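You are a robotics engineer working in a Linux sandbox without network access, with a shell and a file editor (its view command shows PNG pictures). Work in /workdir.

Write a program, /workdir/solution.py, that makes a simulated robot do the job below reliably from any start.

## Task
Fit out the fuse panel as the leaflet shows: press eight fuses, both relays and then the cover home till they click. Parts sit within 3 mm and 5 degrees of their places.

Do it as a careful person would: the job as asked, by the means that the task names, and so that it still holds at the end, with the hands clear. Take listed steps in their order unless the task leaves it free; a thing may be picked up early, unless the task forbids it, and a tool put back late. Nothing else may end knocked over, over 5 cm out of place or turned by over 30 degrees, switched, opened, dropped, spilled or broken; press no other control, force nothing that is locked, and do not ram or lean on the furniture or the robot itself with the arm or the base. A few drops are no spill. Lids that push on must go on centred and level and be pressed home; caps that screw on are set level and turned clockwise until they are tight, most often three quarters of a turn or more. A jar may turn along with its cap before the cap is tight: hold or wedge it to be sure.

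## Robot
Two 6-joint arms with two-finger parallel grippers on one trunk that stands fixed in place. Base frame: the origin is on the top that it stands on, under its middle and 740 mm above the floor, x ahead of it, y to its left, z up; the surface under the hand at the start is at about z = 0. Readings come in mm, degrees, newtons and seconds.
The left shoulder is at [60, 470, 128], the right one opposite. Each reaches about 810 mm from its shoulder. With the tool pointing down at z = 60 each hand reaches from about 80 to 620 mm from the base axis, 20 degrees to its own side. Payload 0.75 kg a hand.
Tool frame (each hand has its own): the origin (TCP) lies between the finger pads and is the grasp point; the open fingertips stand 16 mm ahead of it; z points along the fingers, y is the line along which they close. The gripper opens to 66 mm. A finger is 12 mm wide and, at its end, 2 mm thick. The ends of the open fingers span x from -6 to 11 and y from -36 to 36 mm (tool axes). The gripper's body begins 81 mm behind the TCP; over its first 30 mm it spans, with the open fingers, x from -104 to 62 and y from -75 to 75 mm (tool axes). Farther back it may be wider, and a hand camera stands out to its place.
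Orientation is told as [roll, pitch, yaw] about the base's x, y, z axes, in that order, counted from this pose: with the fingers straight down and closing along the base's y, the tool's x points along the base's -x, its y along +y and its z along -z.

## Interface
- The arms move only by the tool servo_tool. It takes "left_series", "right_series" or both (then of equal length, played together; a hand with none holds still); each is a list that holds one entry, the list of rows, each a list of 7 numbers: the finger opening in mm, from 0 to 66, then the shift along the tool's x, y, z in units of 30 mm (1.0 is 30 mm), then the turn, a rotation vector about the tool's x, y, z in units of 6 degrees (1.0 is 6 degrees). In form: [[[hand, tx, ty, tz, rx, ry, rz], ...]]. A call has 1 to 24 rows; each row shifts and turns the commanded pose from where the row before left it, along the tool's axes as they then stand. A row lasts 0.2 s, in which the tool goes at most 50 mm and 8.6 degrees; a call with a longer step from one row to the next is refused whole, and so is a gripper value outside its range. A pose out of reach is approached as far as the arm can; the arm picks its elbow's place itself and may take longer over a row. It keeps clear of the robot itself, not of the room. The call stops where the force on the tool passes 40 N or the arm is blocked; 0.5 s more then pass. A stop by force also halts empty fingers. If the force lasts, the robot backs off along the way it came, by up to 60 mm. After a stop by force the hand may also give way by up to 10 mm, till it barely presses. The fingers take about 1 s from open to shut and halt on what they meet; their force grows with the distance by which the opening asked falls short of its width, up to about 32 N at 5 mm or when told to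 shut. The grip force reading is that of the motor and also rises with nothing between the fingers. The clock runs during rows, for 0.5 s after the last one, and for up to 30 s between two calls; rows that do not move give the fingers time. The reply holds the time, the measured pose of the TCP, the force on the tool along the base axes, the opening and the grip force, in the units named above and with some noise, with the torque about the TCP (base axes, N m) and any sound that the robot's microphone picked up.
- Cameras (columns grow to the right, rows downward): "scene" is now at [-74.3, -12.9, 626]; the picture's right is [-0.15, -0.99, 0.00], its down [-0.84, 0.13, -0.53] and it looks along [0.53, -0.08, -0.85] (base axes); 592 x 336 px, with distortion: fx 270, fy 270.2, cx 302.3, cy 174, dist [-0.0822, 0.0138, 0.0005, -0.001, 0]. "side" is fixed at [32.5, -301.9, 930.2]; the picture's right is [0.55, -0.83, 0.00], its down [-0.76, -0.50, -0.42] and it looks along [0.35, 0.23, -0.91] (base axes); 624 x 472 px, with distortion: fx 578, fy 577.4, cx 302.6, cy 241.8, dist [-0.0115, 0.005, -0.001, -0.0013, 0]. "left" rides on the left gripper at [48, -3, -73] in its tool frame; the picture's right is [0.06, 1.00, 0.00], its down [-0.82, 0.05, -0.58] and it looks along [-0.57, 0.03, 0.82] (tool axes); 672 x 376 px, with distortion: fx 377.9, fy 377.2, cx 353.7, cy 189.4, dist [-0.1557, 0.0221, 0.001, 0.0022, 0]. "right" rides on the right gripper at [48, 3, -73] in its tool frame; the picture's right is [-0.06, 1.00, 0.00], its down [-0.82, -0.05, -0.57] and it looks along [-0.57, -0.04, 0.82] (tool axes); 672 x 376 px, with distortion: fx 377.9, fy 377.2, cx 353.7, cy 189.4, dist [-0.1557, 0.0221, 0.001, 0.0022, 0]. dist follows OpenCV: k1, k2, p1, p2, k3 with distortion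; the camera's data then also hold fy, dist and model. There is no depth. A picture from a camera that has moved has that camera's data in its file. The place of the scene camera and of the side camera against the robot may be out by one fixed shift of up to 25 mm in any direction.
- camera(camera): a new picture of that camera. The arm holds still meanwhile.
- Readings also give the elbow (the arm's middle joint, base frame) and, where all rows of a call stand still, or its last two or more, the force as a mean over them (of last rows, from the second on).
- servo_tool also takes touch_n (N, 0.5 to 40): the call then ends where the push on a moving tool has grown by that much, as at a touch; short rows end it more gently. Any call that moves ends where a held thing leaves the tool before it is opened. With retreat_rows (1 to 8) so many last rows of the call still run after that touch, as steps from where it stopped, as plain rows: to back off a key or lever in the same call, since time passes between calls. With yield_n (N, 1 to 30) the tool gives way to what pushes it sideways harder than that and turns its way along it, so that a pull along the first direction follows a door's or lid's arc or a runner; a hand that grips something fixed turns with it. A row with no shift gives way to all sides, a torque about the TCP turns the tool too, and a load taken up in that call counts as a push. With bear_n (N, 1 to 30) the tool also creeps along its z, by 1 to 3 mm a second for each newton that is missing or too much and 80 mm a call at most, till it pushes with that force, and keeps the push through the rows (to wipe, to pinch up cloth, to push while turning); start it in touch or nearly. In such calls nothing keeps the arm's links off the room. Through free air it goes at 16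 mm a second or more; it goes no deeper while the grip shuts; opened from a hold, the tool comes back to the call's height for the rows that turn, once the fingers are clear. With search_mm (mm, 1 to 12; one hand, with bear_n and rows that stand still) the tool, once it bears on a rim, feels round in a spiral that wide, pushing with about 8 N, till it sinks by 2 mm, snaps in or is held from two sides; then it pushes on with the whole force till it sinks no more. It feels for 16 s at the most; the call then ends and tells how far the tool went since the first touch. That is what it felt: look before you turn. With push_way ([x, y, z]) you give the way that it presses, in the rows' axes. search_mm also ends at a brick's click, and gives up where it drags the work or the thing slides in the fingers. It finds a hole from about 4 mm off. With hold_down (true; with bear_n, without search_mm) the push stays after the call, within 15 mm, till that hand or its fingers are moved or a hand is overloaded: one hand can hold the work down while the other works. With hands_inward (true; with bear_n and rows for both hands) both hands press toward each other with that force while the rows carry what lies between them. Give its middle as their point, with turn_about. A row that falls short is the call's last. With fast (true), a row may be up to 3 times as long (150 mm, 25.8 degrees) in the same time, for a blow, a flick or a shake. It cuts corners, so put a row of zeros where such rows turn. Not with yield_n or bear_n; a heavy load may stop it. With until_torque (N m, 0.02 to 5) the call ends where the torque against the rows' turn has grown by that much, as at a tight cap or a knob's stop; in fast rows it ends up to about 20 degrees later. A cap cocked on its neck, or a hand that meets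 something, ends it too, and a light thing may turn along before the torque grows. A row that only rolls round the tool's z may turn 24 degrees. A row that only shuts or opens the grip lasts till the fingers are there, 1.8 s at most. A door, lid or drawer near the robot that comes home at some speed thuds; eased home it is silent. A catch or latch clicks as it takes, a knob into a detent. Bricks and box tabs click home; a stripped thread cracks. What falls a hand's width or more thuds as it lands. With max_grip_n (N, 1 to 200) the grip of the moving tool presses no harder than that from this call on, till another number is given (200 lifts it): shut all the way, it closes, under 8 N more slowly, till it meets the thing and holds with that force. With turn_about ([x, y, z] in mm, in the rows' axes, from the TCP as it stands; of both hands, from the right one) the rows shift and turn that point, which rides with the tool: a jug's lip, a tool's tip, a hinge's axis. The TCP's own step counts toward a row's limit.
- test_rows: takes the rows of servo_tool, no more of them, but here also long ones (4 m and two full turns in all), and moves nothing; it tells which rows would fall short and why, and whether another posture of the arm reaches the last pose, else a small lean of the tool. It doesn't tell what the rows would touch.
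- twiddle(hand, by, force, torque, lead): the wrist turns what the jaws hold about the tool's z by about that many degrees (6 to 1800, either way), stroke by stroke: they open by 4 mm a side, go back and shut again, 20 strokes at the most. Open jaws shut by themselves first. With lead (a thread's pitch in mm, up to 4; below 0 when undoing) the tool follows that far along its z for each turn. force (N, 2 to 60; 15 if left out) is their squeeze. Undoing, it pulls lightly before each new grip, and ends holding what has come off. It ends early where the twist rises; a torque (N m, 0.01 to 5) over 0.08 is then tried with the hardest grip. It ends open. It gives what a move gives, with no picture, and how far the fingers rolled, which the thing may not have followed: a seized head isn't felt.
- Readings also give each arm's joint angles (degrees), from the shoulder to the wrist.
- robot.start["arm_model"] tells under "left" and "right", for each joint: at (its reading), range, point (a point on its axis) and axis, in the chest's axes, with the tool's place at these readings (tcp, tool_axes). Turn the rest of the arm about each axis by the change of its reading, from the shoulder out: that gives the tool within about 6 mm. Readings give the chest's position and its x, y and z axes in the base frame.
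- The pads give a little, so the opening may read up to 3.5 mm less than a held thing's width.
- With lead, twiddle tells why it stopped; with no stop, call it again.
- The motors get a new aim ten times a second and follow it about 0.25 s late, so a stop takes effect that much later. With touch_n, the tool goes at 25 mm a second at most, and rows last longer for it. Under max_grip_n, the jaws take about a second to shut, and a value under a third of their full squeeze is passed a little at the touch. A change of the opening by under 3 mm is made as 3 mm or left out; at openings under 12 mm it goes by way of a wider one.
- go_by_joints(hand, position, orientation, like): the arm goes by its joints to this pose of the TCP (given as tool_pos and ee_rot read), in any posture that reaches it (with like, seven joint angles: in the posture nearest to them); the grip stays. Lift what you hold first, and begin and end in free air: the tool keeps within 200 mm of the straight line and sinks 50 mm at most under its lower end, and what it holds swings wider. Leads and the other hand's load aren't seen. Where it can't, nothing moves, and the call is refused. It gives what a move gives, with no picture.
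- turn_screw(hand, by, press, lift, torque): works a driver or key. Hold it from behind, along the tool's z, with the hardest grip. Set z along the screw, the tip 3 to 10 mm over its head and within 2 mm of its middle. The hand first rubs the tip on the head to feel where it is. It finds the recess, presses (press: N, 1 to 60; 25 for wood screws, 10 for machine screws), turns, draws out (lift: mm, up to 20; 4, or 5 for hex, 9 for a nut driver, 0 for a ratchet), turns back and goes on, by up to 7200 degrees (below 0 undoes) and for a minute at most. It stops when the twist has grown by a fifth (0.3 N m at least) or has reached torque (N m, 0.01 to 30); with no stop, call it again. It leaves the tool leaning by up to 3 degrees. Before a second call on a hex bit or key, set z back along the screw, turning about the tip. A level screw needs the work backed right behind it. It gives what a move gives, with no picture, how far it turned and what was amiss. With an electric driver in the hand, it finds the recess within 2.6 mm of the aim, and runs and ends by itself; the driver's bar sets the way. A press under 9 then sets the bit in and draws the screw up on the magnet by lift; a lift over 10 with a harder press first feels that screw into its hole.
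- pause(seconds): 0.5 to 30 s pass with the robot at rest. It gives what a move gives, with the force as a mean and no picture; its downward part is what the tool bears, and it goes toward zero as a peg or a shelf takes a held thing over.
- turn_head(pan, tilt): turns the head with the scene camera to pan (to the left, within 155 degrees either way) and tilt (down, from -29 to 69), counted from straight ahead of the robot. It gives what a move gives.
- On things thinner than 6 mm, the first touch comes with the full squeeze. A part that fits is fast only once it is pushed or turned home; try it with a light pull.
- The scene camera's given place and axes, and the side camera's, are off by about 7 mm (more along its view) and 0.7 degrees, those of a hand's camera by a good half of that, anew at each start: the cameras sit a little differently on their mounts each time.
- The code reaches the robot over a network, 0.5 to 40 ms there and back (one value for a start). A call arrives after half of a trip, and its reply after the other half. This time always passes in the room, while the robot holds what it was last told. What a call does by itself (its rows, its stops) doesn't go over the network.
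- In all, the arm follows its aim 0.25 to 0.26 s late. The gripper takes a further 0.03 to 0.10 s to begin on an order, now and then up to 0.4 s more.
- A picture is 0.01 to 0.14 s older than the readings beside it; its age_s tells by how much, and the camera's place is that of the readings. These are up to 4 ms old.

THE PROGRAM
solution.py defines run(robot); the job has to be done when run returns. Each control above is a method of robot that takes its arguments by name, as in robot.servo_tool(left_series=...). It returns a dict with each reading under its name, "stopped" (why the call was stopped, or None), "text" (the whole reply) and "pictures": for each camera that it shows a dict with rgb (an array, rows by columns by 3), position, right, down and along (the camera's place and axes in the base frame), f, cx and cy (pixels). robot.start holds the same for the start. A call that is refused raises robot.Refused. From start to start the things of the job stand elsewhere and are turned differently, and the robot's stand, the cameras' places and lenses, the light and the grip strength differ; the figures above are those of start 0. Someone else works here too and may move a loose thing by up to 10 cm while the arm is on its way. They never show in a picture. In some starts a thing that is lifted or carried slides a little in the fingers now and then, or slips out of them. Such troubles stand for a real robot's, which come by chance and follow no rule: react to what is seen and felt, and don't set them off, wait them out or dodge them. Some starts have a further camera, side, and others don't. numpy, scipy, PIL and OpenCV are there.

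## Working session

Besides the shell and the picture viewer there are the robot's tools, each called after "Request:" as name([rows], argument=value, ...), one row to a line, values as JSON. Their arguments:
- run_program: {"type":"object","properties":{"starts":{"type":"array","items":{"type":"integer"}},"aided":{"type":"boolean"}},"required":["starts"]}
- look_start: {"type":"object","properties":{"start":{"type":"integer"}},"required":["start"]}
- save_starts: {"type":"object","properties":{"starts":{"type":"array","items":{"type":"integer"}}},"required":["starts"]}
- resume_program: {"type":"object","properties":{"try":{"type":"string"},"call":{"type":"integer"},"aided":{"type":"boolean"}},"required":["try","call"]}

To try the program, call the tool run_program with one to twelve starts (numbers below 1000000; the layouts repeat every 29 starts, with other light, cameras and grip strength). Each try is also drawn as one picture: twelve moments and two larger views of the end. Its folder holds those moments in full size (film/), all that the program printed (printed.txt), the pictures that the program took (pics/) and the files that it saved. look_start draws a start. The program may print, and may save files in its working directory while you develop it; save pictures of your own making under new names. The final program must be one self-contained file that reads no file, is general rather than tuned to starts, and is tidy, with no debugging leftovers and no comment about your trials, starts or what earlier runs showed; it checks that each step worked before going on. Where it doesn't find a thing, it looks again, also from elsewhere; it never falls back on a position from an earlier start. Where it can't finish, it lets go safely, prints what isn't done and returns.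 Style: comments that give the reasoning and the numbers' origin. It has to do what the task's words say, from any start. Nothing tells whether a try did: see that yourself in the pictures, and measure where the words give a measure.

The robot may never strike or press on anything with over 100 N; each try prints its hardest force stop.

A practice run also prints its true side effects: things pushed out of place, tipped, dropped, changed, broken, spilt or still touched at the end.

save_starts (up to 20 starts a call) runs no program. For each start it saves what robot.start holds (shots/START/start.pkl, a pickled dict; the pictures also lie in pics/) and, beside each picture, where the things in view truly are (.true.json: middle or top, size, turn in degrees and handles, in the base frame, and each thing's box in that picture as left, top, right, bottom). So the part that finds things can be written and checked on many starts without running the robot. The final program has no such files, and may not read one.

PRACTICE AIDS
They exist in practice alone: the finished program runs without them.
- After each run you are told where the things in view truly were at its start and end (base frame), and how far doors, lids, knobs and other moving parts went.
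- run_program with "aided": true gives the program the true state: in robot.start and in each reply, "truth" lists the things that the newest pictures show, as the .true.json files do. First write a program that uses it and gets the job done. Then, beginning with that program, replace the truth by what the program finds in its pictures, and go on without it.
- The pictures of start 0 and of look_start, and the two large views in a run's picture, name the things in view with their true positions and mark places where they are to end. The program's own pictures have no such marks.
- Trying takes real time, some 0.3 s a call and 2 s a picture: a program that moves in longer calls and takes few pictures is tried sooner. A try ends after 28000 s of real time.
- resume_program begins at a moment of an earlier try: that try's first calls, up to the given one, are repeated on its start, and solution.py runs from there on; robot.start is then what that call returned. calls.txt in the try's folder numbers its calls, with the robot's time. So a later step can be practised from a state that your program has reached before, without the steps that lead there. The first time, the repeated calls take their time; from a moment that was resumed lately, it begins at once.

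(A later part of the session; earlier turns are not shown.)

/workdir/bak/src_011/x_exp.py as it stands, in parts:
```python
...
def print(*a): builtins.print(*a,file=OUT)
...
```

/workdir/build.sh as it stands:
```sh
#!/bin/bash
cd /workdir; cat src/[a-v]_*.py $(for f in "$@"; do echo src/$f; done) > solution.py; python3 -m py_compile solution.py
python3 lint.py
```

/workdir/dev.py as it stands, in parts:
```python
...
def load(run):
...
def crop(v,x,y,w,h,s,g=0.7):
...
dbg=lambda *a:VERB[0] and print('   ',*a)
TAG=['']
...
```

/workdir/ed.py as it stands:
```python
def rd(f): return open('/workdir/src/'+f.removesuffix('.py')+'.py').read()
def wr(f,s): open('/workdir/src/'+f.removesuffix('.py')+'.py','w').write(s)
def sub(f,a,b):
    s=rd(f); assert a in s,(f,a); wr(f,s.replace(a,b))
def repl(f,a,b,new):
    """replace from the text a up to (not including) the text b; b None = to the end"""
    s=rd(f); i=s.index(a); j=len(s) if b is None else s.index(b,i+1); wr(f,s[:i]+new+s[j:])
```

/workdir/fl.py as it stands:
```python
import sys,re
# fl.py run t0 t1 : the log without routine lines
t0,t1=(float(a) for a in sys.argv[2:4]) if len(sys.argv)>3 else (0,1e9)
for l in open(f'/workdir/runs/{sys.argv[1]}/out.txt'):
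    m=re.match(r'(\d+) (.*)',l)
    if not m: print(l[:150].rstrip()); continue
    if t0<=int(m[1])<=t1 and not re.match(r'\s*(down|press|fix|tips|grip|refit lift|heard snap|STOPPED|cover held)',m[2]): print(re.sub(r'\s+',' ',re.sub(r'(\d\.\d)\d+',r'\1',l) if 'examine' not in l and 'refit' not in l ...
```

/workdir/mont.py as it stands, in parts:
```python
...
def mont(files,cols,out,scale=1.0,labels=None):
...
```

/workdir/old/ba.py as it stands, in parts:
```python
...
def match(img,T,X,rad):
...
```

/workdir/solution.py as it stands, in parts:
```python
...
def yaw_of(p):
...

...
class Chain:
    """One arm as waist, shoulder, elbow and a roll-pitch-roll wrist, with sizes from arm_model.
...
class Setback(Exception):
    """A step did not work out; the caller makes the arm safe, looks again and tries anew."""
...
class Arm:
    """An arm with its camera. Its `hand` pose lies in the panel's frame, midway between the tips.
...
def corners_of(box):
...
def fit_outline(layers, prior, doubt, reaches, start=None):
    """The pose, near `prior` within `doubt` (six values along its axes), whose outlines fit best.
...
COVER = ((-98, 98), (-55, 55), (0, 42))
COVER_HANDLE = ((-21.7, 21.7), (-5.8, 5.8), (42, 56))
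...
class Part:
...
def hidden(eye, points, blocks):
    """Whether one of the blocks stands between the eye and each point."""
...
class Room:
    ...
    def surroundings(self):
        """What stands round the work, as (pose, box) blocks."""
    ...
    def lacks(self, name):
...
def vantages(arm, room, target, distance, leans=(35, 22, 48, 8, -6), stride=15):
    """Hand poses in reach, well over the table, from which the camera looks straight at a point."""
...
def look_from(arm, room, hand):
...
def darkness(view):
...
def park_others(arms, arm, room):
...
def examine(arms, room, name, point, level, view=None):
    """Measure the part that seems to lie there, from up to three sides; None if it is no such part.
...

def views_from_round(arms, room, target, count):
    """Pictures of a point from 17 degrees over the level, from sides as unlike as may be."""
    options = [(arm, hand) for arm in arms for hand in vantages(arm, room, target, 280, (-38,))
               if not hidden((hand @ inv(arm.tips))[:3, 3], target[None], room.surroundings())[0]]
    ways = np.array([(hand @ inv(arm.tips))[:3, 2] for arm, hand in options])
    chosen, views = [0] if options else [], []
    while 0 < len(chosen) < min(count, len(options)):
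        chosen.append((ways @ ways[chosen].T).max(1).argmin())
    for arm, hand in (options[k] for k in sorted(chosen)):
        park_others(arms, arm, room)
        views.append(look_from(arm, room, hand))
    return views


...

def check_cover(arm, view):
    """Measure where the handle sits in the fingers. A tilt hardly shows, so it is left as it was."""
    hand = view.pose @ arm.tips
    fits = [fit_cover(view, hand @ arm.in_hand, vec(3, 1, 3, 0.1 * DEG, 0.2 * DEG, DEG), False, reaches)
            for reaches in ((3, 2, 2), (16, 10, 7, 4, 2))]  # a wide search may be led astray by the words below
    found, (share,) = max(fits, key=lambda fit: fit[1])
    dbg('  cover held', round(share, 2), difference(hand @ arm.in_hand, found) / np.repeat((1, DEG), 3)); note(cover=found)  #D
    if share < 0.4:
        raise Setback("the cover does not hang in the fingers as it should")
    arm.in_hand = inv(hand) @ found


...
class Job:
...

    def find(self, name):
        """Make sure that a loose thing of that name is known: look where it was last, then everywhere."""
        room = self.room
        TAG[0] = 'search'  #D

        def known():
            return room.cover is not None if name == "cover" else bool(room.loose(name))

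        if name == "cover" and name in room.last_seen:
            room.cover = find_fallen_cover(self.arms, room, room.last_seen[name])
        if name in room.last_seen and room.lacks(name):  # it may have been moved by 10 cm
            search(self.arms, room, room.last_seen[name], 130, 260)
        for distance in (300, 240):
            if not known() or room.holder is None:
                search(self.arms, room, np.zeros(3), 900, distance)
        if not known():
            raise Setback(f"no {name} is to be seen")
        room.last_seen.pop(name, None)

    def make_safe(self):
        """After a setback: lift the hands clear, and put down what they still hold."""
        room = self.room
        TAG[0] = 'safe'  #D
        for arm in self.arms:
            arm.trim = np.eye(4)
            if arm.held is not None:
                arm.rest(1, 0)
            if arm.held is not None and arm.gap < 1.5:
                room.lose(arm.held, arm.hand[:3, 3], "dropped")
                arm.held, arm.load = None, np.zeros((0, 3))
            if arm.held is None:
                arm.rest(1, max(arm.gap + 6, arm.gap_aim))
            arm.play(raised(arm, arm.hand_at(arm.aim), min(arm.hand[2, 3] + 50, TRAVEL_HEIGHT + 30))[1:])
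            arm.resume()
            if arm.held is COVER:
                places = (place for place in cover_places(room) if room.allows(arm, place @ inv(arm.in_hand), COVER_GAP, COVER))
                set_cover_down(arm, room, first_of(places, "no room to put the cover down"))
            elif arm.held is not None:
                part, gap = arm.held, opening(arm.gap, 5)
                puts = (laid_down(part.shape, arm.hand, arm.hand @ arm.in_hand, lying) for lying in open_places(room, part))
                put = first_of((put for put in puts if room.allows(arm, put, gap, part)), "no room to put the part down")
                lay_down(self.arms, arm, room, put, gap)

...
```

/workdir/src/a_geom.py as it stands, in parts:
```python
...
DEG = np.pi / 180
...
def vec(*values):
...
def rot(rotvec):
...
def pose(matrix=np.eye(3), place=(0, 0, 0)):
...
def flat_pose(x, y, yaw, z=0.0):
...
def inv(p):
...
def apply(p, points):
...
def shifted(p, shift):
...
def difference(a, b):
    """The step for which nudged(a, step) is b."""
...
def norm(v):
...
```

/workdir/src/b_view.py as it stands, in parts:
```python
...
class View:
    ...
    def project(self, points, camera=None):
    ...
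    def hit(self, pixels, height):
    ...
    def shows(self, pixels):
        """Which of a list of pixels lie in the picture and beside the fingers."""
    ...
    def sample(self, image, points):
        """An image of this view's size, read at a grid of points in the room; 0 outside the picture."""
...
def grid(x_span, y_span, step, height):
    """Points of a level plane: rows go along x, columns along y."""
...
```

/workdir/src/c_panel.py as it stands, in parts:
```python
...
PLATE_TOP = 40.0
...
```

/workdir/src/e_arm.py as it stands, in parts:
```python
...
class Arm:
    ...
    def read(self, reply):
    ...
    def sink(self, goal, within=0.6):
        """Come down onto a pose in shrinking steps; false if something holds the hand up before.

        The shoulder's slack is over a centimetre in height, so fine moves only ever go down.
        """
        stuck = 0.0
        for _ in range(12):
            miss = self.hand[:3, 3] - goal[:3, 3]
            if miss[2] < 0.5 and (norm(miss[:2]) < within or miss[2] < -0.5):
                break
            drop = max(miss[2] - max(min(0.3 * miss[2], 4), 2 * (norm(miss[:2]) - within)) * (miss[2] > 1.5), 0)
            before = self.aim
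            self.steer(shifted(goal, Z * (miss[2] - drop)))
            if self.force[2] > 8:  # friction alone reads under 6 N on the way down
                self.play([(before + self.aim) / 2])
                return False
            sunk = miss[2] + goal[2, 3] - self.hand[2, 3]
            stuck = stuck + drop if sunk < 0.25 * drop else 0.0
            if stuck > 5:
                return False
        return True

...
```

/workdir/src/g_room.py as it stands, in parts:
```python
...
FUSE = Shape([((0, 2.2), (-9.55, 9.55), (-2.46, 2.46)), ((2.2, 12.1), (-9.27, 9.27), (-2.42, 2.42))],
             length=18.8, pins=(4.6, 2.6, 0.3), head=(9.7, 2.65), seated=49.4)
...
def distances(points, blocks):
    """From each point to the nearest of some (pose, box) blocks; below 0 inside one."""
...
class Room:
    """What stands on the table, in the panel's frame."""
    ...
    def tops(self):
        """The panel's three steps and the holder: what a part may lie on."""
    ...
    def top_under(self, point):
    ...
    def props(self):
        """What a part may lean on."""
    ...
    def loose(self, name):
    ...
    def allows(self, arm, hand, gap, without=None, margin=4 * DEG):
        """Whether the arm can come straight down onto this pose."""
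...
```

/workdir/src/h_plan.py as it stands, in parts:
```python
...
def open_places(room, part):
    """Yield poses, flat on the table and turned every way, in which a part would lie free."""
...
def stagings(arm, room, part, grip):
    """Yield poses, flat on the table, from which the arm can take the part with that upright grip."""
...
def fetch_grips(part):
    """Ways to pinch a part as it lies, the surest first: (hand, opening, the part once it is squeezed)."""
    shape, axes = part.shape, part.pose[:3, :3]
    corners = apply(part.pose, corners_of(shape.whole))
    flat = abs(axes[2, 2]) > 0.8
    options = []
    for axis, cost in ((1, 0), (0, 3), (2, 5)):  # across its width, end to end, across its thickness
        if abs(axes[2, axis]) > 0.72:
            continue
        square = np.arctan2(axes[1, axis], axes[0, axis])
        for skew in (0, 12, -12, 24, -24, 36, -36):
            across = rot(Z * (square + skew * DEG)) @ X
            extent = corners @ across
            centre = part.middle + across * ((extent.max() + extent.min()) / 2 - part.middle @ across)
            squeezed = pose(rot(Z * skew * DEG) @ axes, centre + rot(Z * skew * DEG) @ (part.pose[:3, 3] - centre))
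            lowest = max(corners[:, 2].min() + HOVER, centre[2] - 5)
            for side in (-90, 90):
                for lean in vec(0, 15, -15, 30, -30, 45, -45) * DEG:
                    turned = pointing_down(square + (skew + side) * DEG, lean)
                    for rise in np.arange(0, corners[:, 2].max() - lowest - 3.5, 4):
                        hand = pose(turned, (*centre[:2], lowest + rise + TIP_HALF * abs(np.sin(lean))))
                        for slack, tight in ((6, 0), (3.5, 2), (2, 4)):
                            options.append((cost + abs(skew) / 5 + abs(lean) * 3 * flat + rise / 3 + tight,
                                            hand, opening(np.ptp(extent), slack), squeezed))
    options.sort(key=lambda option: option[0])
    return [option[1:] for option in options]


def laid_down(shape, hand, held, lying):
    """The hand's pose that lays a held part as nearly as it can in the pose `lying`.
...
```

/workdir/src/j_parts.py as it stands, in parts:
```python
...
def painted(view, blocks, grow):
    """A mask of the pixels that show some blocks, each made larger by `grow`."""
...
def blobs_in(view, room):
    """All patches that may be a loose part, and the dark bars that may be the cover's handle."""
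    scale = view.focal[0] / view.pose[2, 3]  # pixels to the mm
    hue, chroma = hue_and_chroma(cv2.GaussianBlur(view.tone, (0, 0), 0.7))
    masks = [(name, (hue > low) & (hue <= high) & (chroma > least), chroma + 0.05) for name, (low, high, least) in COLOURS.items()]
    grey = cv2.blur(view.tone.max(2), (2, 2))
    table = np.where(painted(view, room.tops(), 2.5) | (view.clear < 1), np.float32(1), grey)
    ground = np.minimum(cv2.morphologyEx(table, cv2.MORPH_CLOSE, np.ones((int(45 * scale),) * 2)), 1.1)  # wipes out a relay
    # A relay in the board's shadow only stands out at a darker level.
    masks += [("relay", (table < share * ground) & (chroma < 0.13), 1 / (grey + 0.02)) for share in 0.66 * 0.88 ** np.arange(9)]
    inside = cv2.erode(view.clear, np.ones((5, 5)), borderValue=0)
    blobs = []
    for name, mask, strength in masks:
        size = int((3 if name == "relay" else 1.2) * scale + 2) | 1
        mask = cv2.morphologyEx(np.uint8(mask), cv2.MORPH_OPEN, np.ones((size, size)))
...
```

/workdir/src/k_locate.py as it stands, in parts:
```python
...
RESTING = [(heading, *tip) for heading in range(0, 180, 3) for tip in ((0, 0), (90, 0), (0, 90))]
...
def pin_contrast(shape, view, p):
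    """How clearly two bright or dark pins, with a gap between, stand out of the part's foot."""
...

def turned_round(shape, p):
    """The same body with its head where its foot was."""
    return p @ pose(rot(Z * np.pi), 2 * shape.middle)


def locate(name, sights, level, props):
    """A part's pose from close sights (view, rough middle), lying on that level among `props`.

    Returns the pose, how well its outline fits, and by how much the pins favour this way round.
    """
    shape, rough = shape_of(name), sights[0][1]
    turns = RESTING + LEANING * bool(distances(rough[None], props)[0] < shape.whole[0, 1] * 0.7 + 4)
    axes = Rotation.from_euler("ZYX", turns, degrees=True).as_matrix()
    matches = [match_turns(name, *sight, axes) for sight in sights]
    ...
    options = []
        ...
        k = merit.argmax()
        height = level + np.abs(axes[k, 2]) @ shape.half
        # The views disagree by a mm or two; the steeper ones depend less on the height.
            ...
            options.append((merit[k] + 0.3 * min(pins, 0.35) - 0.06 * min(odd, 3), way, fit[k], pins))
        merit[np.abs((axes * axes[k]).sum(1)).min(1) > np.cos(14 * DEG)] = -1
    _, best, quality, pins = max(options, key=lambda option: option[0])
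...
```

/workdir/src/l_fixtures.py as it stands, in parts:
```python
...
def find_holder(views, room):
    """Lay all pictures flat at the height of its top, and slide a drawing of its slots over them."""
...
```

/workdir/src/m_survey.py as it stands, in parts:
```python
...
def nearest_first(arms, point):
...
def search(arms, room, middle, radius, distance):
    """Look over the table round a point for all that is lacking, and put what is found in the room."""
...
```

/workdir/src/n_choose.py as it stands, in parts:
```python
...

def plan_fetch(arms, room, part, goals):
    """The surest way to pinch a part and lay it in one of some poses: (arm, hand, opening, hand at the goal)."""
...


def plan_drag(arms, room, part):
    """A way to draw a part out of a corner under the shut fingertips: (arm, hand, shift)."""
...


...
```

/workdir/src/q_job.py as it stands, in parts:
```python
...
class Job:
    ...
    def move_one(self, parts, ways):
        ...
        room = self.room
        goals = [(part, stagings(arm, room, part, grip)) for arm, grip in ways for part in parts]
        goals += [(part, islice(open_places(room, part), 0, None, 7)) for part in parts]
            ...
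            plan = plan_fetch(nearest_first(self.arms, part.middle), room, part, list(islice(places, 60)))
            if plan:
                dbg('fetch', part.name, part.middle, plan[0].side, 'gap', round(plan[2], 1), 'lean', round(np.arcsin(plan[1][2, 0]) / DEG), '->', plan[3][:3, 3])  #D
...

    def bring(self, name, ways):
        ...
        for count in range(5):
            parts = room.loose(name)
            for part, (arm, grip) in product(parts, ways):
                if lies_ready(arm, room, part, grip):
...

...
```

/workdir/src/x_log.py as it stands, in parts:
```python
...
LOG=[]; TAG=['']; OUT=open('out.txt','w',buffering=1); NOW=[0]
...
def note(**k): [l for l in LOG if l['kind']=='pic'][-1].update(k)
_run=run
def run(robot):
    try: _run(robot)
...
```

View /workdir/v/a.png

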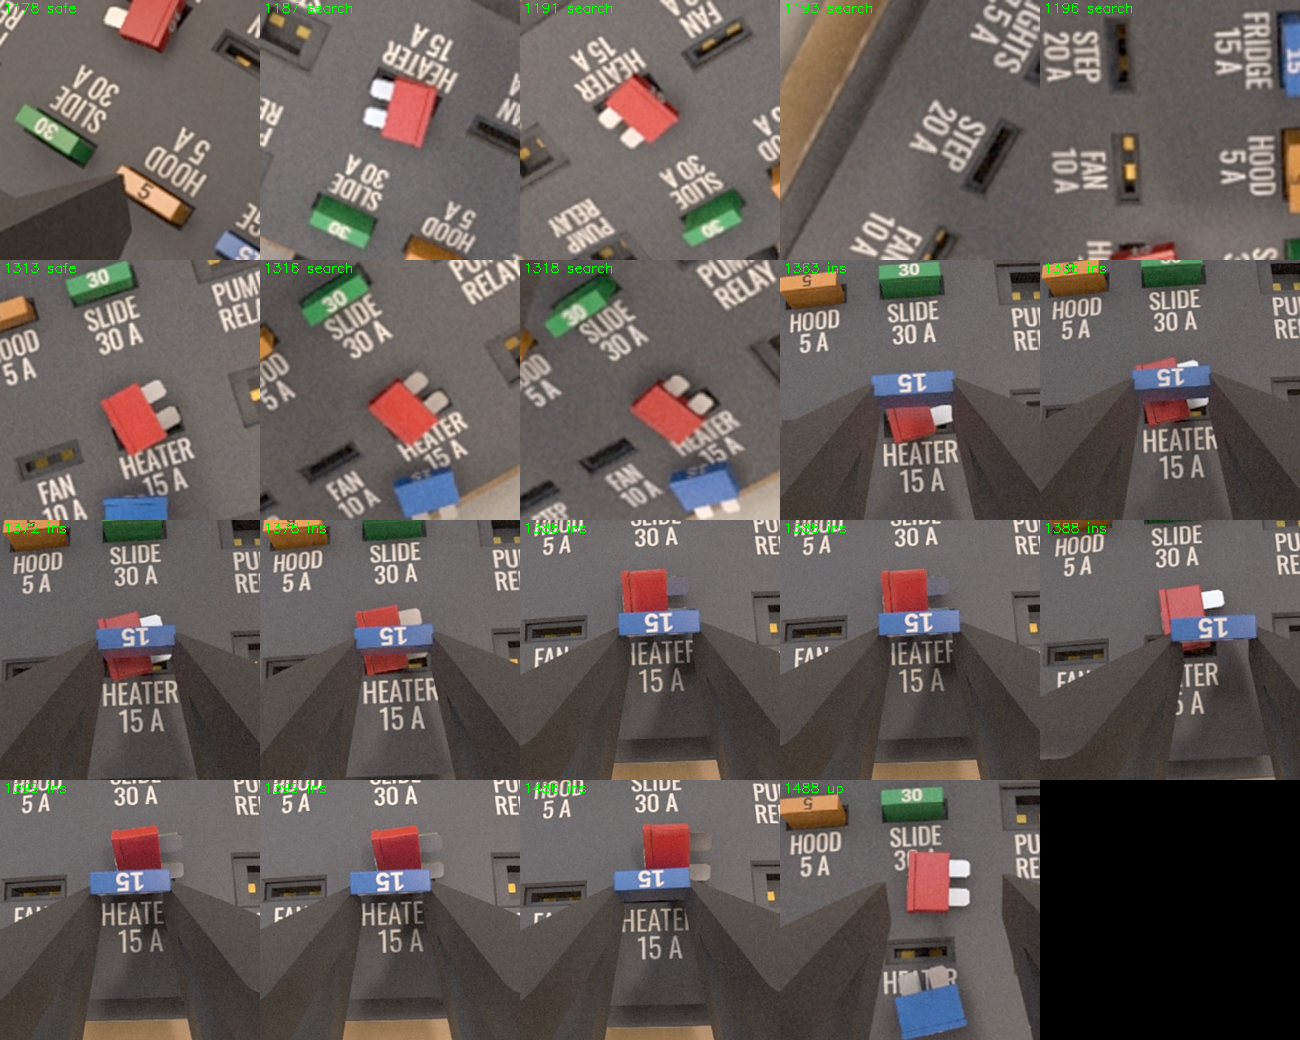

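```bash
cd /workdir && python3 fl.py 021_start22 270 2400 | grep -vE "refit (take|pick) \[(0\.[89]|1\.)|head (0\.[89]|1\.)| gap (1[78]|2[12])|examine .* [123] True .*\[0. 0. 1.\] 0.[6-9]|sunk \[-?[01]\.. -?[01]\.. -?[01]\.| take |RESULT" | awk '$1>300' | head -90
```

```text
317 fetch green [129.3 -54.4 2.4] right gap 31.1 lean -15 -> [-190. -90. 2.9] 
371 DROP ('green', 30.0, -27.0) [4.5 -25.8 86.5 ] 
374 SETBACK test drop 
383 head 0.21 [-2.88 1.42] 
391 search [1.6 -28.9 88.2] 130 3 
397 fetch green [8.1 -25.7 42.4] right gap 31.1 lean 0 -> [-190. -90. 1.7] 
466 fetch orange [86.0 214.3 2.4] left gap 31.1 lean -30 -> [-210. -10. 4.2] 
500 examine orange 1 False [-207.76 -9.51 6.05] [1. 0. 0.] 0.37 -0.05 
513 examine orange 2 True [-205.03 -12.57 2.46] [0. 0. 1.] 0.59 0.21 
528 sunk [-0.3 0. 0.0] [-2.5 -1.6 1.7] 
537 DROP ('orange', 30.0, 6.0) [12.0 -6.6 114.7] 
540 SETBACK test drop 
548 head 0.38 [4.31 -0.72] 
556 search [9.0 -8.5 114.2] 130 3 
562 fetch orange [26.5 -5.8 42.4] right gap 30.8 lean 0 -> [-190.8 -86.7 1.7 ] 
572 refit pick [0.63] [-0.12 0.39 1.61 -0.23 -0.01 0.19] 
619 fetch blue [152.3 -110.5 2.4] right gap 31.1 lean 15 -> [-190. -150. 2.9] 
674 DROP ('blue', 30.0, 39.0) [32.6 26.6 85.8] 
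678 SETBACK test drop 
686 head 0.48 [0.12 3.69] 
694 search [29.0 24.6 85.0] 130 3 
701 examine blue 2 True [18.36 24.95 45.01] [-0.47 0. 0.88] 0.81 2.06 
701 fetch blue [100.6 -14.6 2.4] right gap 26.1 lean 0 -> [-190. -90. 1.7] 
771 MISSED 2.7 [-0.1 0.3 7.5] [1. -0.2 0. ] 
783 SETBACK stands in its socket but has not clicked 
824 DROP ('red', 30.0, 72.0) [28.2 61.9 85.7] 
827 SETBACK test drop 
845 head 0.23 [-1.23 0.62] 
861 search [24.3 58.5 82.6] 130 3 
875 fetch red [-126.8 -0.5 2.4] right gap 31.1 lean 0 -> [-190. -90. 1.7] 
948 head 0.53 [1.18 0.69] 
948 fetch blue [18.3 24.9 45.0] right gap 31.1 lean -45 -> [-189.9 -90.1 10.6] 
962 refit pick [0.18] [-0.81 9.36 0.13 0. -0. 2.92] 
962 SETBACK is no longer there 
977 search [18.3 24.9 45.0] 130 3 
984 fetch blue [15.2 22.9 42.4] right gap 31.1 lean 0 -> [-190. -90. 1.7] 
1041 DROP ('blue', -17.0, -27.0) [-25.2 -34.0 99.4] 
1044 SETBACK test drop 
1052 head 0.32 [3.53 2.21] 
1061 search [-29. -36.4 101.6] 130 3 
1068 examine blue 2 True [-29.35 -32.93 44.03] [-0.28 0. 0.96] 0.81 2.1 
1068 fetch blue [-29.3 -32.9 44.0] right gap 31.1 lean 0 -> [-190.0 -89.8 2.3] 
1136 fetch red [15.3 75.4 42.4] right gap 31.1 lean -15 -> [-190. -90. 2.9] 
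1153 sunk [0.4 1.8 5.4] [0.5 2.4 3.5] 
1153 SETBACK the fingers landed on something 
1170 search [7.3 74.9 42.4] 130 3 
1184 fetch red [7.2 74.0 42.4] right gap 31.1 lean -15 -> [-190. -90. 2.9] 
1248 DROP ('red', -17.0, 6.0) [-38.5 -12.1 82.9] 
1251 SETBACK test drop 
1259 head 0.21 [-3.08 1.17] 
1268 search [-40.3 -11.0 91.4] 130 3 
1274 fetch red [-39.8 -12.1 42.4] right gap 31.1 lean 0 -> [-190. -90. 1.7] 
1293 sunk [-2.6 1.7 -0.2] [3.8 9.9 3.5] 
1343 fetch yellow [113.2 -93.5 2.4] right gap 31.1 lean 0 -> [-190. -70. 1.7] 
1403 DROP ('yellow', -17.0, 39.0) [-34.3 26.4 74.1] 
1406 SETBACK test drop 
1414 head 0.17 [-0. 1.36] 
1422 search [-36.2 25.4 79.0] 130 3 
1428 fetch yellow [-30.5 28.0 42.4] right gap 31.1 lean 0 -> [-190. -70. 1.7] 
1494 fetch brown [138.3 66.9 2.4] left gap 34.6 lean -30 -> [9.5 150.5 4.2 ] 
1536 examine brown 1 False [8.98 149.23 2.46] [0. 0. 1.] 0.22 0.18 
1542 examine brown 2 True [10.64 150.11 2.46] [0. 0. 1.] 0.51 0.46 
1558 SETBACK no free way for the arm 
1574 examine brown 1 True [109.84 8.51 2.46] [0. 0. 1.] 0.44 0.01 
1587 examine brown 2 True [111.22 12.26 2.46] [0. 0. 1.] 0.59 0.76 
1587 fetch brown [111.2 12.2 2.4] right gap 31.1 lean 15 -> [-10. 150. 2.9] 
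1658 head 0.5 [-0.01 1.25] 
1658 SETBACK has slid in the fingers 
1675 examine brown 1 True [109.82 -0.35 2.46] [0. 0. 1.] 0.43 0.02 
1687 examine brown 2 True [111.03 3.87 2.46] [0. 0. 1.] 0.57 0.68 
1687 fetch brown [111.0 3.8 2.4] right gap 31.1 lean 15 -> [-10. 150. 2.9] 
1790 DROP ('relay', 30.0, -68.0) [16.1 -80.8 112.7] 
1793 SETBACK test drop 
1802 head 0.5 [-0.7 -2.09] 
1809 search [16.4 -82.3 110.8] 130 3 
1809 fetch relay [-140.4 -51.5 7.5 ] right gap 34.0 lean 0 -> [-130. -10. 3.] 
1859 MISSED 18.0 [-0.6 1.4 18.6] [0.2 0. 0. ] 
1945 search [0. 0. 0.] 900 15 
2062 search [0. 0. 0.] 900 26 
2075 examine relay 1 False [80.28 -95.16 11. ] [0. 1. 0.] 0.22 0.0 
2075 SETBACK no relay is to be seen 
2159 search [0. 0. 0.] 900 17 
2275 search [0. 0. 0.] 900 26 
2280 examine relay 1 False [206.43 205.39 11. ] [0. 1. 0.] 0.36 -0.01 
2284 examine relay 2 False [208.48 205.75 11. ] [-0. 1. 0.] 0.39 -0.01 
2290 examine relay 3 False [206.36 210.63 11. ] [0. -1. 0.] 0.37 -0.03 
2301 examine relay 1 False [83.78 -98.12 7.5 ] [0. 0. 1.] 0.21 -0.0 
2301 SETBACK no relay is to be seen 
2385 search [0. 0. 0.] 900 17 
2394 examine relay 1 False [83.3 -50.14 7.5 ] [0. 0. 1.] 0.19 0.0 
```

```bash
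cd /workdir && cat > t.py <<'E'
from dev import *
L=[l for l in load('021_start22') if l['kind']=='pic' and (1795<l['t']<1810 or 1870<l['t']<2062)]
c=vec(35,-72,47); ims=[]
for l in L:
    v=l['v']; v.pose=l.get('fitted',v.pose); uv=v.project(c); w=int(100*378/norm(v.pose[:3,3]-c)); w=min(w,370); s=260/w
    if not v.shows(uv[None])[0]: continue
    x,y=np.clip(uv-w/2,0,(672-w,376-w)).astype(int)
    im=cv2.resize(crop(v,x,y,w,w,s,0.7),(260,260))
    cv2.putText(im,'%.0f %s'%(l['t'],l['tag']),(3,12),0,.45,(0,255,0)); ims.append(im)
    if l['t']<1810: print(l['t'],np.percentile(v.sample(v.tone.mean(2),grid((-45,45),(-90,90),1,40)),(2,10,30,50,70)))
mont(ims[:15],5,'v/a.png')
E
python3 t.py
```

```text
1801.5 [0.09 0.2  0.26 0.35 0.41]
1804.1 [0.18 0.22 0.25 0.39 0.44]
1806.8 [0.2  0.27 0.42 0.45 0.49]
1809.1 [0.19 0.26 0.41 0.44 0.47]
```

View /workdir/v/a.png

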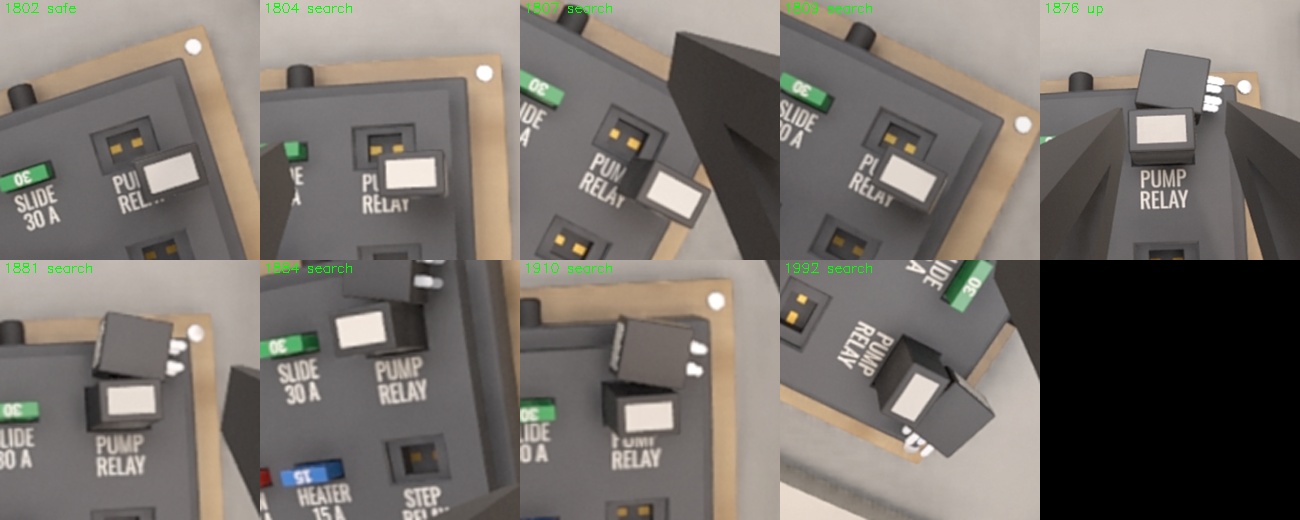

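```bash
cd /workdir && cat t_loc.py t_sur.py | head -70
```

```text
from dev import *
import os
if not os.path.exists('/tmp/close.pkl'):
    C=[]
    for r in RUNS:
        log=load(r); room,parts=truth_of(log); room.cover=None
        for t in [l for l in log if l['kind']=='target']:
            V=[l['v'] for l in log if l['kind']=='pic' and l['tag']==t['tag'] and l['v'].clear.any()]
            for v in V: v.rgb=v.rgb.astype(np.uint8); v.clear=v.clear.astype(np.uint8)
            C.append((r,room.__dict__,t['c']-Y*3.3,t['thing'],[v.__dict__ for v in V]))
    pickle.dump(C,open('/tmp/close.pkl','wb'))
ims=[];rel=[];rows=[]
for r,rd,c,th,Vd in pickle.load(open('/tmp/close.pkl','rb')):
        room=Room(np.eye(4)); room.__dict__.update(rd); V=[]
        for d in Vd: v=View.__new__(View); v.__dict__.update(d); v.rgb=v.rgb.astype(np.float32); v.clear=v.clear.astype(np.float32); V.append(v)
        n=th['name'].split()[0]; T={v:tones(v,room) for v in V}; B=[]
        for v in V:
            b=[b for b in blobs_in(v,T[v],room) if b.name==n and norm(b.point-c)<22]
            B.append((v,T[v],b[0].point if b else c+2))
            if not b: print(r,n,c,'no blob')
        p=None; bad=False
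        if B:
            t0=time.time(); p,s,lead=locate(n,B,0,room.tops()); sh=RELAY if n=='relay' else FUSE; mid=apply(p,(sh.whole[0,1]/2,0,0))
            tilt=np.arccos(-p[2,0])/DEG; dy=wrap(np.arctan2(p[1,1],p[0,1])-th['yaw']*DEG,np.pi)/DEG
            rows.append(np.r_[mid-c,dy,tilt-th['tilt'],s,lead,time.time()-t0])
            if norm(mid-c)>5 or abs(dy)>4 or abs(tilt-th['tilt'])>10 or s<0.5 or lead<0.05: bad=True; print(r[4:],n,th['tilt'],rows[-1][:-1])
        if bad:
            for v in V[:3]:
                x,y=(v.project(c)-50).astype(int); im=crop(v,x,y,100,100,1.6,.8); ims.append(im)
                if p is not None: draw_box(im,v,p,*sh.body.T,(0,255,255),x,y,1.6); draw_pts(im,v.project(apply(p,(sh.whole[0,1],0,0))),(255,0,255),x,y,1.6)
        if len(sys.argv)>1 and n=='relay' and len(rel)<8 and th['tilt']==90 and B: rel.append(np.uint8(V[0].sample(V[0].rgb,apply(p,grid((15,35),(-12,12),.15,4))))[...,::-1].copy())
rows=np.array(rows); print(len(rows)); print(np.percentile(rows,(0,5,50,95,100),axis=0))
mont(rel+ims[:48],8,'v/a.png')
from dev import *
ims=[];t0=time.time();nv=0;good=[];bad=[]
for r in RUNS:
    log=load(r); room,parts=truth_of(log); parts.append(('cover',apply(room.cover,(0,0,53)),None)); room.cover=None; cnt=np.zeros(len(parts),int); fp=[]
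    for l in log:
        if l['kind']!='pic' or l['tag']!='survey': continue
        v=l['v']; nv+=1; T=tones(v,room)
        for b in blobs_in(v,T,room):
            d=[norm(b.point-c)+99*(n!=b.name) for n,c,t in parts]; k=np.argmin(d)
            q=locate(b.name,[(v,T,b.point)],b.level,room.tops())[1:] if b.name!='cover' else (1,1)
            if d[k]<15: cnt[k]+=1; good.append((b.name=='relay',b.sharp,*q))
            else:
                bad.append((b.name,b.sharp,round(q[0],2),round(q[1],2))); x,y=np.maximum(v.project(b.point)-35,0).astype(int); im=crop(v,x,y,70,70,1.5); cv2.putText(im,b.name+' %.2f'%q[0],(2,12),0,.4,(0,255,255)); ims.append(im)
    if cnt.min()<2: print(r,cnt)
g=np.array(good,float)
for a in (0,1):
    for s in (0,1):
        k=g[(g[:,0]==a)&(g[:,1]==s)]
        if len(k): print('relay',a,'sharp',s,len(k),np.percentile(k[:,2],(0,5,25,50)),np.percentile(k[:,3],(0,25,50)))
print([tuple(map(str,b)) for b in bad if b[2]>0.25],len(bad),(time.time()-t0)/nv)
mont(ims[:48],12,'v/b.png')
```

```bash
cd /workdir && cp src/k_locate.py /tmp/k_old.py && cat > e1.py <<'E'
from ed import *
repl('k_locate','''        height = level + np.abs(axes[k, 2]) @ shape.half''','''        merit[np.abs(''','''        for turned in (axes[k], axes[k] @ rot(Z * np.pi)):  # the body looks the same from both ends
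            height = level - ((shape.points - shape.middle) @ turned[2]).min()
            # The views disagree by a mm or two, and more if the height is wrong; the steeper ones depend less on it.
            points = np.array([view.hit(pixels[k], height) for (view, _), (_, pixels) in zip(sights, matches)])
            middle = np.average(points, axis=0, weights=[view.pose[2, 2] ** 8 + 1e-9 for view, _ in sights])
            p = pose(turned, middle - turned @ shape.middle)
            pins = sum(pin_contrast(shape, view, shifted(p, point - middle)) for (view, _), point in zip(sights, points))
            # It can neither be inside a prop nor lean on thin air, and a fuse stands on its blades only in a slot.
            apart = distances(apply(p, shape.points), props).min()
            on_blades = shape is FUSE and turned[2, 0] < -0.99 and not level
            odd = max(-apart - 1.5, (apart - 2.5) * (k >= len(RESTING)), 3 * on_blades, 0)
            doubt = 0.06 * min(odd, 3) + 0.02 * norm(points - points.mean(0)).mean()
            options.append((merit[k] + 0.3 * min(pins, 0.35) - doubt, p, fit[k], pins))
''')
repl('k_locate','def turned_round','def locate','')
repl('e_arm','''        for _ in range(12):
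            miss = self.hand''','''            before = self.aim''','''        for count in range(15):
            miss = self.hand[:3, 3] - goal[:3, 3]
            astray = norm(miss[:2]) - within
            if miss[2] < 0.5 and (astray < 0 or miss[2] < -0.5):
                break
            # A long drop swerves, so the hand gets into line while it is still over the neighbours, 10 mm high.
            keep = max(13 if miss[2] > 22 else min(0.3 * miss[2], 4), 2 * astray, min(6 * astray, 13) * (count < 6))
            drop = max(miss[2] - keep * (miss[2] > 1.5), 0)
''')
sub('h_plan','abs(skew) / 5','abs(skew) / 3')
repl('n_choose','def plan_fetch','def plan_drag','''def plan_fetch(arms, room, part, goals, flat):
    """The surest way to pinch a part and lay it in one of some poses: (arm, hand, opening, hand at the goal).

    With `flat`, only ways count that leave it tipped far enough to fall on its broad face.
    """
    for hand, gap, held in fetch_grips(part) if goals else ():
        if flat and abs((laid_down(part.shape, hand, held, goals[0]) @ inv(hand) @ held)[2, 2]) < 0.5:
            continue
        for arm in arms:
            if room.allows(arm, hand, gap, part):
                for lying in goals:
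                    put = laid_down(part.shape, hand, held, lying)
                    if room.allows(arm, put, gap, part):
                        return arm, hand, gap, put
    return None


''')
repl('q_job','        goals = [(part, stagings','            if plan:','''        goals = [(part, stagings(arm, room, part, grip), True) for arm, grip in ways for part in parts]
        goals += [(part, islice(open_places(room, part), 0, None, 7), flat) for flat in (True, False) for part in parts]
        for part, places, flat in goals:
            plan = plan_fetch(nearest_first(self.arms, part.middle), room, part, list(islice(places, 60)), flat)
''')
sub('q_job','''            parts = room.loose(name)
            for part, (arm''','''            # One that has fallen on the plate is in the way, so it goes first.
            parts = [part for part in room.loose(name) if part.middle[2] > PLATE_TOP] or room.loose(name)
            for part, (arm''')
E
python3 e1.py; cat > t_loc.py <<'E'
from dev import *
import re
new=locate; G=dict(globals()); exec(open('/tmp/k_old.py').read(),G); old=G['locate']
room=Room(np.eye(4)); n=0; ims=[]
for run in sys.argv[1:]:
    P=[l for l in load(run) if l['kind']=='pic']; T=np.array([l['t'] for l in P])
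    for line in open(f'runs/{run}/out.txt'):
        m=re.match(r'(\d+) +examine (\w+) (\d) \w+ \[(.*?)\]',line)
        if not m: continue
        t,name,k,c=int(m[1]),m[2],int(m[3]),np.array(m[4].split(),float)
        j=np.abs(T-t).argmin(); S=[(l['v'],c) for l in P[j-k+1:j+1]]
        if not all(v.shows(v.project(c)[None])[0] for v,_ in S): continue
        lev=room.top_under(c); a=old(name,S,lev,room.props()); b=new(name,S,lev,room.props()); n+=1
        d=difference(a[0],b[0])
        if (norm(d[:3])>1 or norm(d[3:])>0.1) and max(a[1],b[1])>0.4: print(run,t,name,k,c,'old',a[0][2,:3],'%.2f %.2f'%a[1:],'new',b[0][2,:3],'%.2f %.2f'%b[1:],'%.1f mm %.0f deg'%(norm(d[:3]),norm(d[3:])/DEG))
print(n)
E
(python3 t_loc.py 021_start1 021_start6 019_start5 > /tmp/a.txt &  python3 t_loc.py 021_start22 019_start15 019_start22 > /tmp/b.txt; wait); cat /tmp/a.txt /tmp/b.txt
```

```text
021_start6 488 orange 1 [  6.19 -44.65  46.05] old [1. 0. 0.] 0.86 -0.06 new [-1.  0.  0.] 0.86 0.06 18.8 mm 180 deg
188
021_start22 701 blue 2 [18.36 24.95 45.01] old [-0.47  0.    0.88] 0.78 2.04 new [-0.47  0.    0.88] 0.78 2.06 1.3 mm 0 deg
021_start22 1068 blue 2 [-29.35 -32.93  44.03] old [0. 0. 1.] 0.77 1.95 new [-0.28  0.    0.96] 0.81 2.05 3.4 mm 16 deg
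182
```

```bash
cd /workdir && cat > t.py <<'E'
from dev import *
import re
src=open('src/j_parts.py').read(); G=dict(globals()); exec(src.replace('painted(view, room.tops(), 2.5)','painted(view, room.tops()[1:], 2.5)'),G)
ims=[]
for run in sys.argv[1:]:
    txt=open(f'runs/{run}/out.txt').read(); t1=int(re.search(r'(\d+) search',txt)[1])
    room=Room(flat_pose(355,-60,0)); V=[l['v'] for l in load(run) if l['kind']=='pic' and l['tag']=='search' and l['t']<=t1+0.5]
    room.leaflet=flat_pose(178,0,0); room.holder=find_holder(V,room); a=b=0
    for v in V:
        A=[x for x in blobs_in(v,room) if x.name=='relay']; B=[x for x in G['blobs_in'](v,room) if x.name=='relay']
        for x in B:
            if all(norm(x.point-y.point)>6 for y in A):
                q=locate('relay',[(v,x.point)],x.level,room.props()); b+=1
                print(run,x.point,x.sharp,'%.2f %.2f'%q[1:])
        a+=len(A)
    print(run,a,b)
E
(python3 t.py 019_start1 019_start5 019_start6 019_start9 > /tmp/a.txt &  python3 t.py 019_start22 019_start15 019_start25 019_start4 > /tmp/b.txt; wait); cat /tmp/a.txt /tmp/b.txt | head -60
```

```text
019_start1 13 0
019_start5 17 0
019_start6 12 0
019_start9 [ 52.65 126.93   7.5 ] False 0.38 -0.01
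019_start9 10 1
019_start22 7 0
019_start15 [79.51 94.06  7.5 ] False 0.39 0.00
019_start15 7 1
019_start25 [-49.97 128.91   7.5 ] False 0.49 0.00
019_start25 10 1
019_start4 8 0
```

```bash
cd /workdir && cat > e1.py <<'E'
from ed import *
sub('j_parts','painted(view, room.tops(), 2.5)','painted(view, room.tops()[1:], 2.5)')
repl('p_cover','def views_from_round','def check_cover','')
wr('n_fallen','''
# ---------------------------------------------------------------- dark things that have fallen on the dark panel

def views_from_round(arms, room, target):
    """Five pictures of a point from 17 degrees over the level, from sides as unlike as may be."""
    options = [(arm, hand) for arm in arms for hand in vantages(arm, room, target, 280, (-38,))
               if not hidden((hand @ inv(arm.tips))[:3, 3], target[None], room.surroundings())[0]]
    if len(options) < 5:
        return []
    ways = np.array([(hand @ inv(arm.tips))[:3, 2] for arm, hand in options])
    chosen, views = [0], []
    while len(chosen) < 5:
        chosen.append((ways @ ways[chosen].T).max(1).argmin())
    for arm, hand in (options[k] for k in sorted(chosen)):
        park_others(arms, arm, room)
        views.append(look_from(arm, room, hand))
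    return views


def cells_round(point, heights):
    """A lattice, 3 mm apart, as far round a point as a falling thing bounces."""
    return np.stack([grid((-120, 120), (-120, 120), 3, z) for z in np.arange(*heights, 3)]) + point * vec(1, 1, 0)


def room_round(cells, blocks):
    return np.reshape([distances(layer.reshape(-1, 3), blocks) for layer in cells], cells.shape[:3])


def darkest_lump(views, cells, allowed, level):
    """The lump of allowed cells that is most surely darker than `level` (the table is 1) from every side."""
    sheet = np.vstack(cells)
    dark = sum(view.sample(np.clip(2.5 - 2 * view.tone.mean(2) / level, 0, 1) * view.clear, sheet) for view in views)
    seen = sum(view.sample(view.clear, sheet) for view in views)
    score = ndimage.gaussian_filter((dark / (seen + 1)).reshape(allowed.shape) * allowed, 1)
    labels, _ = ndimage.label(score >= 0.85 * score.max())
    dbg('  lump', score.max(), cells.reshape(-1, 3)[score.argmax()])  #D
    return cells[labels == labels.flat[score.argmax()]]


def find_fallen_cover(arms, room, point):
    """The pose of a cover near that point, which may lie askew on other things; None if it is not there.

    From above its handle is as dark as the panel. But nothing else that high up is dark from every side.
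    """
    TAG[0] = 'fallen'  #D
    views = views_from_round(arms, room, vec(*point[:2], 75))
    if not views:
        return None
    cells = cells_round(point, (30, 125))
    bar = darkest_lump(views, cells, room_round(cells, room.tops() + room.surroundings()) > 26, 0.53)  # over the relays
    along = np.linalg.eigh(np.cov(bar[:, :2].T, bias=True))[1][:, 1]
    rough = flat_pose(*bar.mean(0)[:2], np.arctan2(along[1], along[0]), bar.mean(0)[2])
    middle = np.mean(COVER_HANDLE, axis=1)
    layers = [(view, darkness(view), 0.05, [corners_of(COVER_HANDLE) - middle]) for view in views]
    found, shares = fit_outline(layers, rough, np.repeat((5, 15 * DEG), 3), (10, 7, 4, 3, 3))
    dbg('  fallen', len(bar), rough[:3, 3], found[:3, 3], Rotation.from_matrix(found[:3, :3]).as_euler('xyz', degrees=True), np.round(shares, 2))  #D
    found = found @ pose(place=-middle)
    for l in [l for l in LOG if l['kind'] == 'pic'][-len(views):]: l['cover'] = found  #D
    if np.mean(shares) < 0.3:
        return None
    on_table = found[2, 3] < 4 and found[2, 2] > np.cos(5 * DEG)
    return flat_pose(*found[:2, 3], yaw_of(found)) if on_table else found


def find_fallen_relay(arms, room, point):
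    """A relay on the plate or on the holder near that point, found by its black sides; None if there is none."""
    TAG[0] = 'fallen'  #D
    cells = cells_round(point, (22, 70))
    over = [(p, (x, y, (z[1] + 4, z[1] + 25))) for p, (x, y, z) in room.tops()[2:]]
    allowed = (room_round(cells, over) < 2) & (room_round(cells, room.props()) > 4)
    views = views_from_round(arms, room, cells[allowed].mean(0)) if allowed.any() else []
    if not views:
        return None
    middle = darkest_lump(views, cells, allowed, 0.27).mean(0)
    return examine(arms, room, "relay", middle, room.top_under(middle * vec(0.9, 0.95, 1)))

''')
repl('q_job','    def find(self, name):','    def make_safe','''    def find(self, name):
        """Look for what is lacking of that name: where it was last, then everywhere. One has to turn up."""
        arms, room, place = self.arms, self.room, self.room.last_seen.get(name)
        if place is not None and name == "cover":
            room.cover = find_fallen_cover(arms, room, place)
        TAG[0] = 'search'  #D
        if place is not None and room.lacks(name):  # it may have been moved by 10 cm
            search(arms, room, place, 130, 260)
        if place is not None and room.lacks(name) and name == "relay":
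            room.parts += filter(None, [find_fallen_relay(arms, room, place)])
        TAG[0] = 'search'  #D
        for distance in (300, 240):
            if room.lacks(name) or room.holder is None:
                search(arms, room, np.zeros(3), 900, distance)
        if not room.lacks(name):
            room.last_seen.pop(name, None)
        elif not room.loose(name):
            raise Setback(f"no {name} is to be seen")

''')
s=rd('x_log')
s=s.replace("_run=run\n",'''def snap(arm):
    a={k:v for k,v in arm.__dict__.items() if k not in('robot','room','reply','brightest','chain','held')}; a['chain']=dict(arm.chain.__dict__); room=arm.room
    a['held']='cover' if arm.held is COVER else None if arm.held is None else room.parts.index(arm.held)
    r={k:v for k,v in room.__dict__.items() if k!='parts'}; r['parts']=[(p.name,p.pose,p.home) for p in room.parts]
    return pickle.loads(pickle.dumps((a,r)))
_travel=travel
def travel(arm,room,goal,gap=None):
    s=snap(arm)
    try: _travel(arm,room,goal,gap)
    except Setback as e:
        if 'no free' in str(e): LOG.append(dict(kind='noway',t=NOW[0],snap=s,goal=goal))
        raise
_run=run
''')
wr('x_log',s)
E
python3 e1.py; cat >> dev.py <<'E'
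def unsnap(s):
    a,r=s; room=Room(np.eye(4)); room.__dict__.update(r); room.parts=[]
    for n,p,h in r['parts']: room.parts.append(Part(n,p)); room.parts[-1].home=h
    arm=Arm.__new__(Arm); arm.__dict__.update(a); arm.chain=Chain.__new__(Chain); arm.chain.__dict__.update(a['chain']); arm.room=room
    arm.held=COVER if a['held']=='cover' else None if a['held'] is None else room.parts[a['held']]
    return arm,room
E
cat > src/x_m2.py <<'E'
NCOVER=0; NPART=lambda n:3 if n=='relay' else 1 if n=='green' else 0
def fill(self,name,x,y):
    if name=='relay' or y<0 or name=='brown': _fill(self,name,x,y)
_fill,Job.fill=Job.fill,fill
E
./build.sh x_log.py x_drop.py x_m2.py; grep -n "def examine\b\|def examine(" solution.py
```

```text
ATTR? arm __dict__ 2118
ATTR? room __dict__ 2120
1321:def examine(arms, room, name, point, level, view=None):
```

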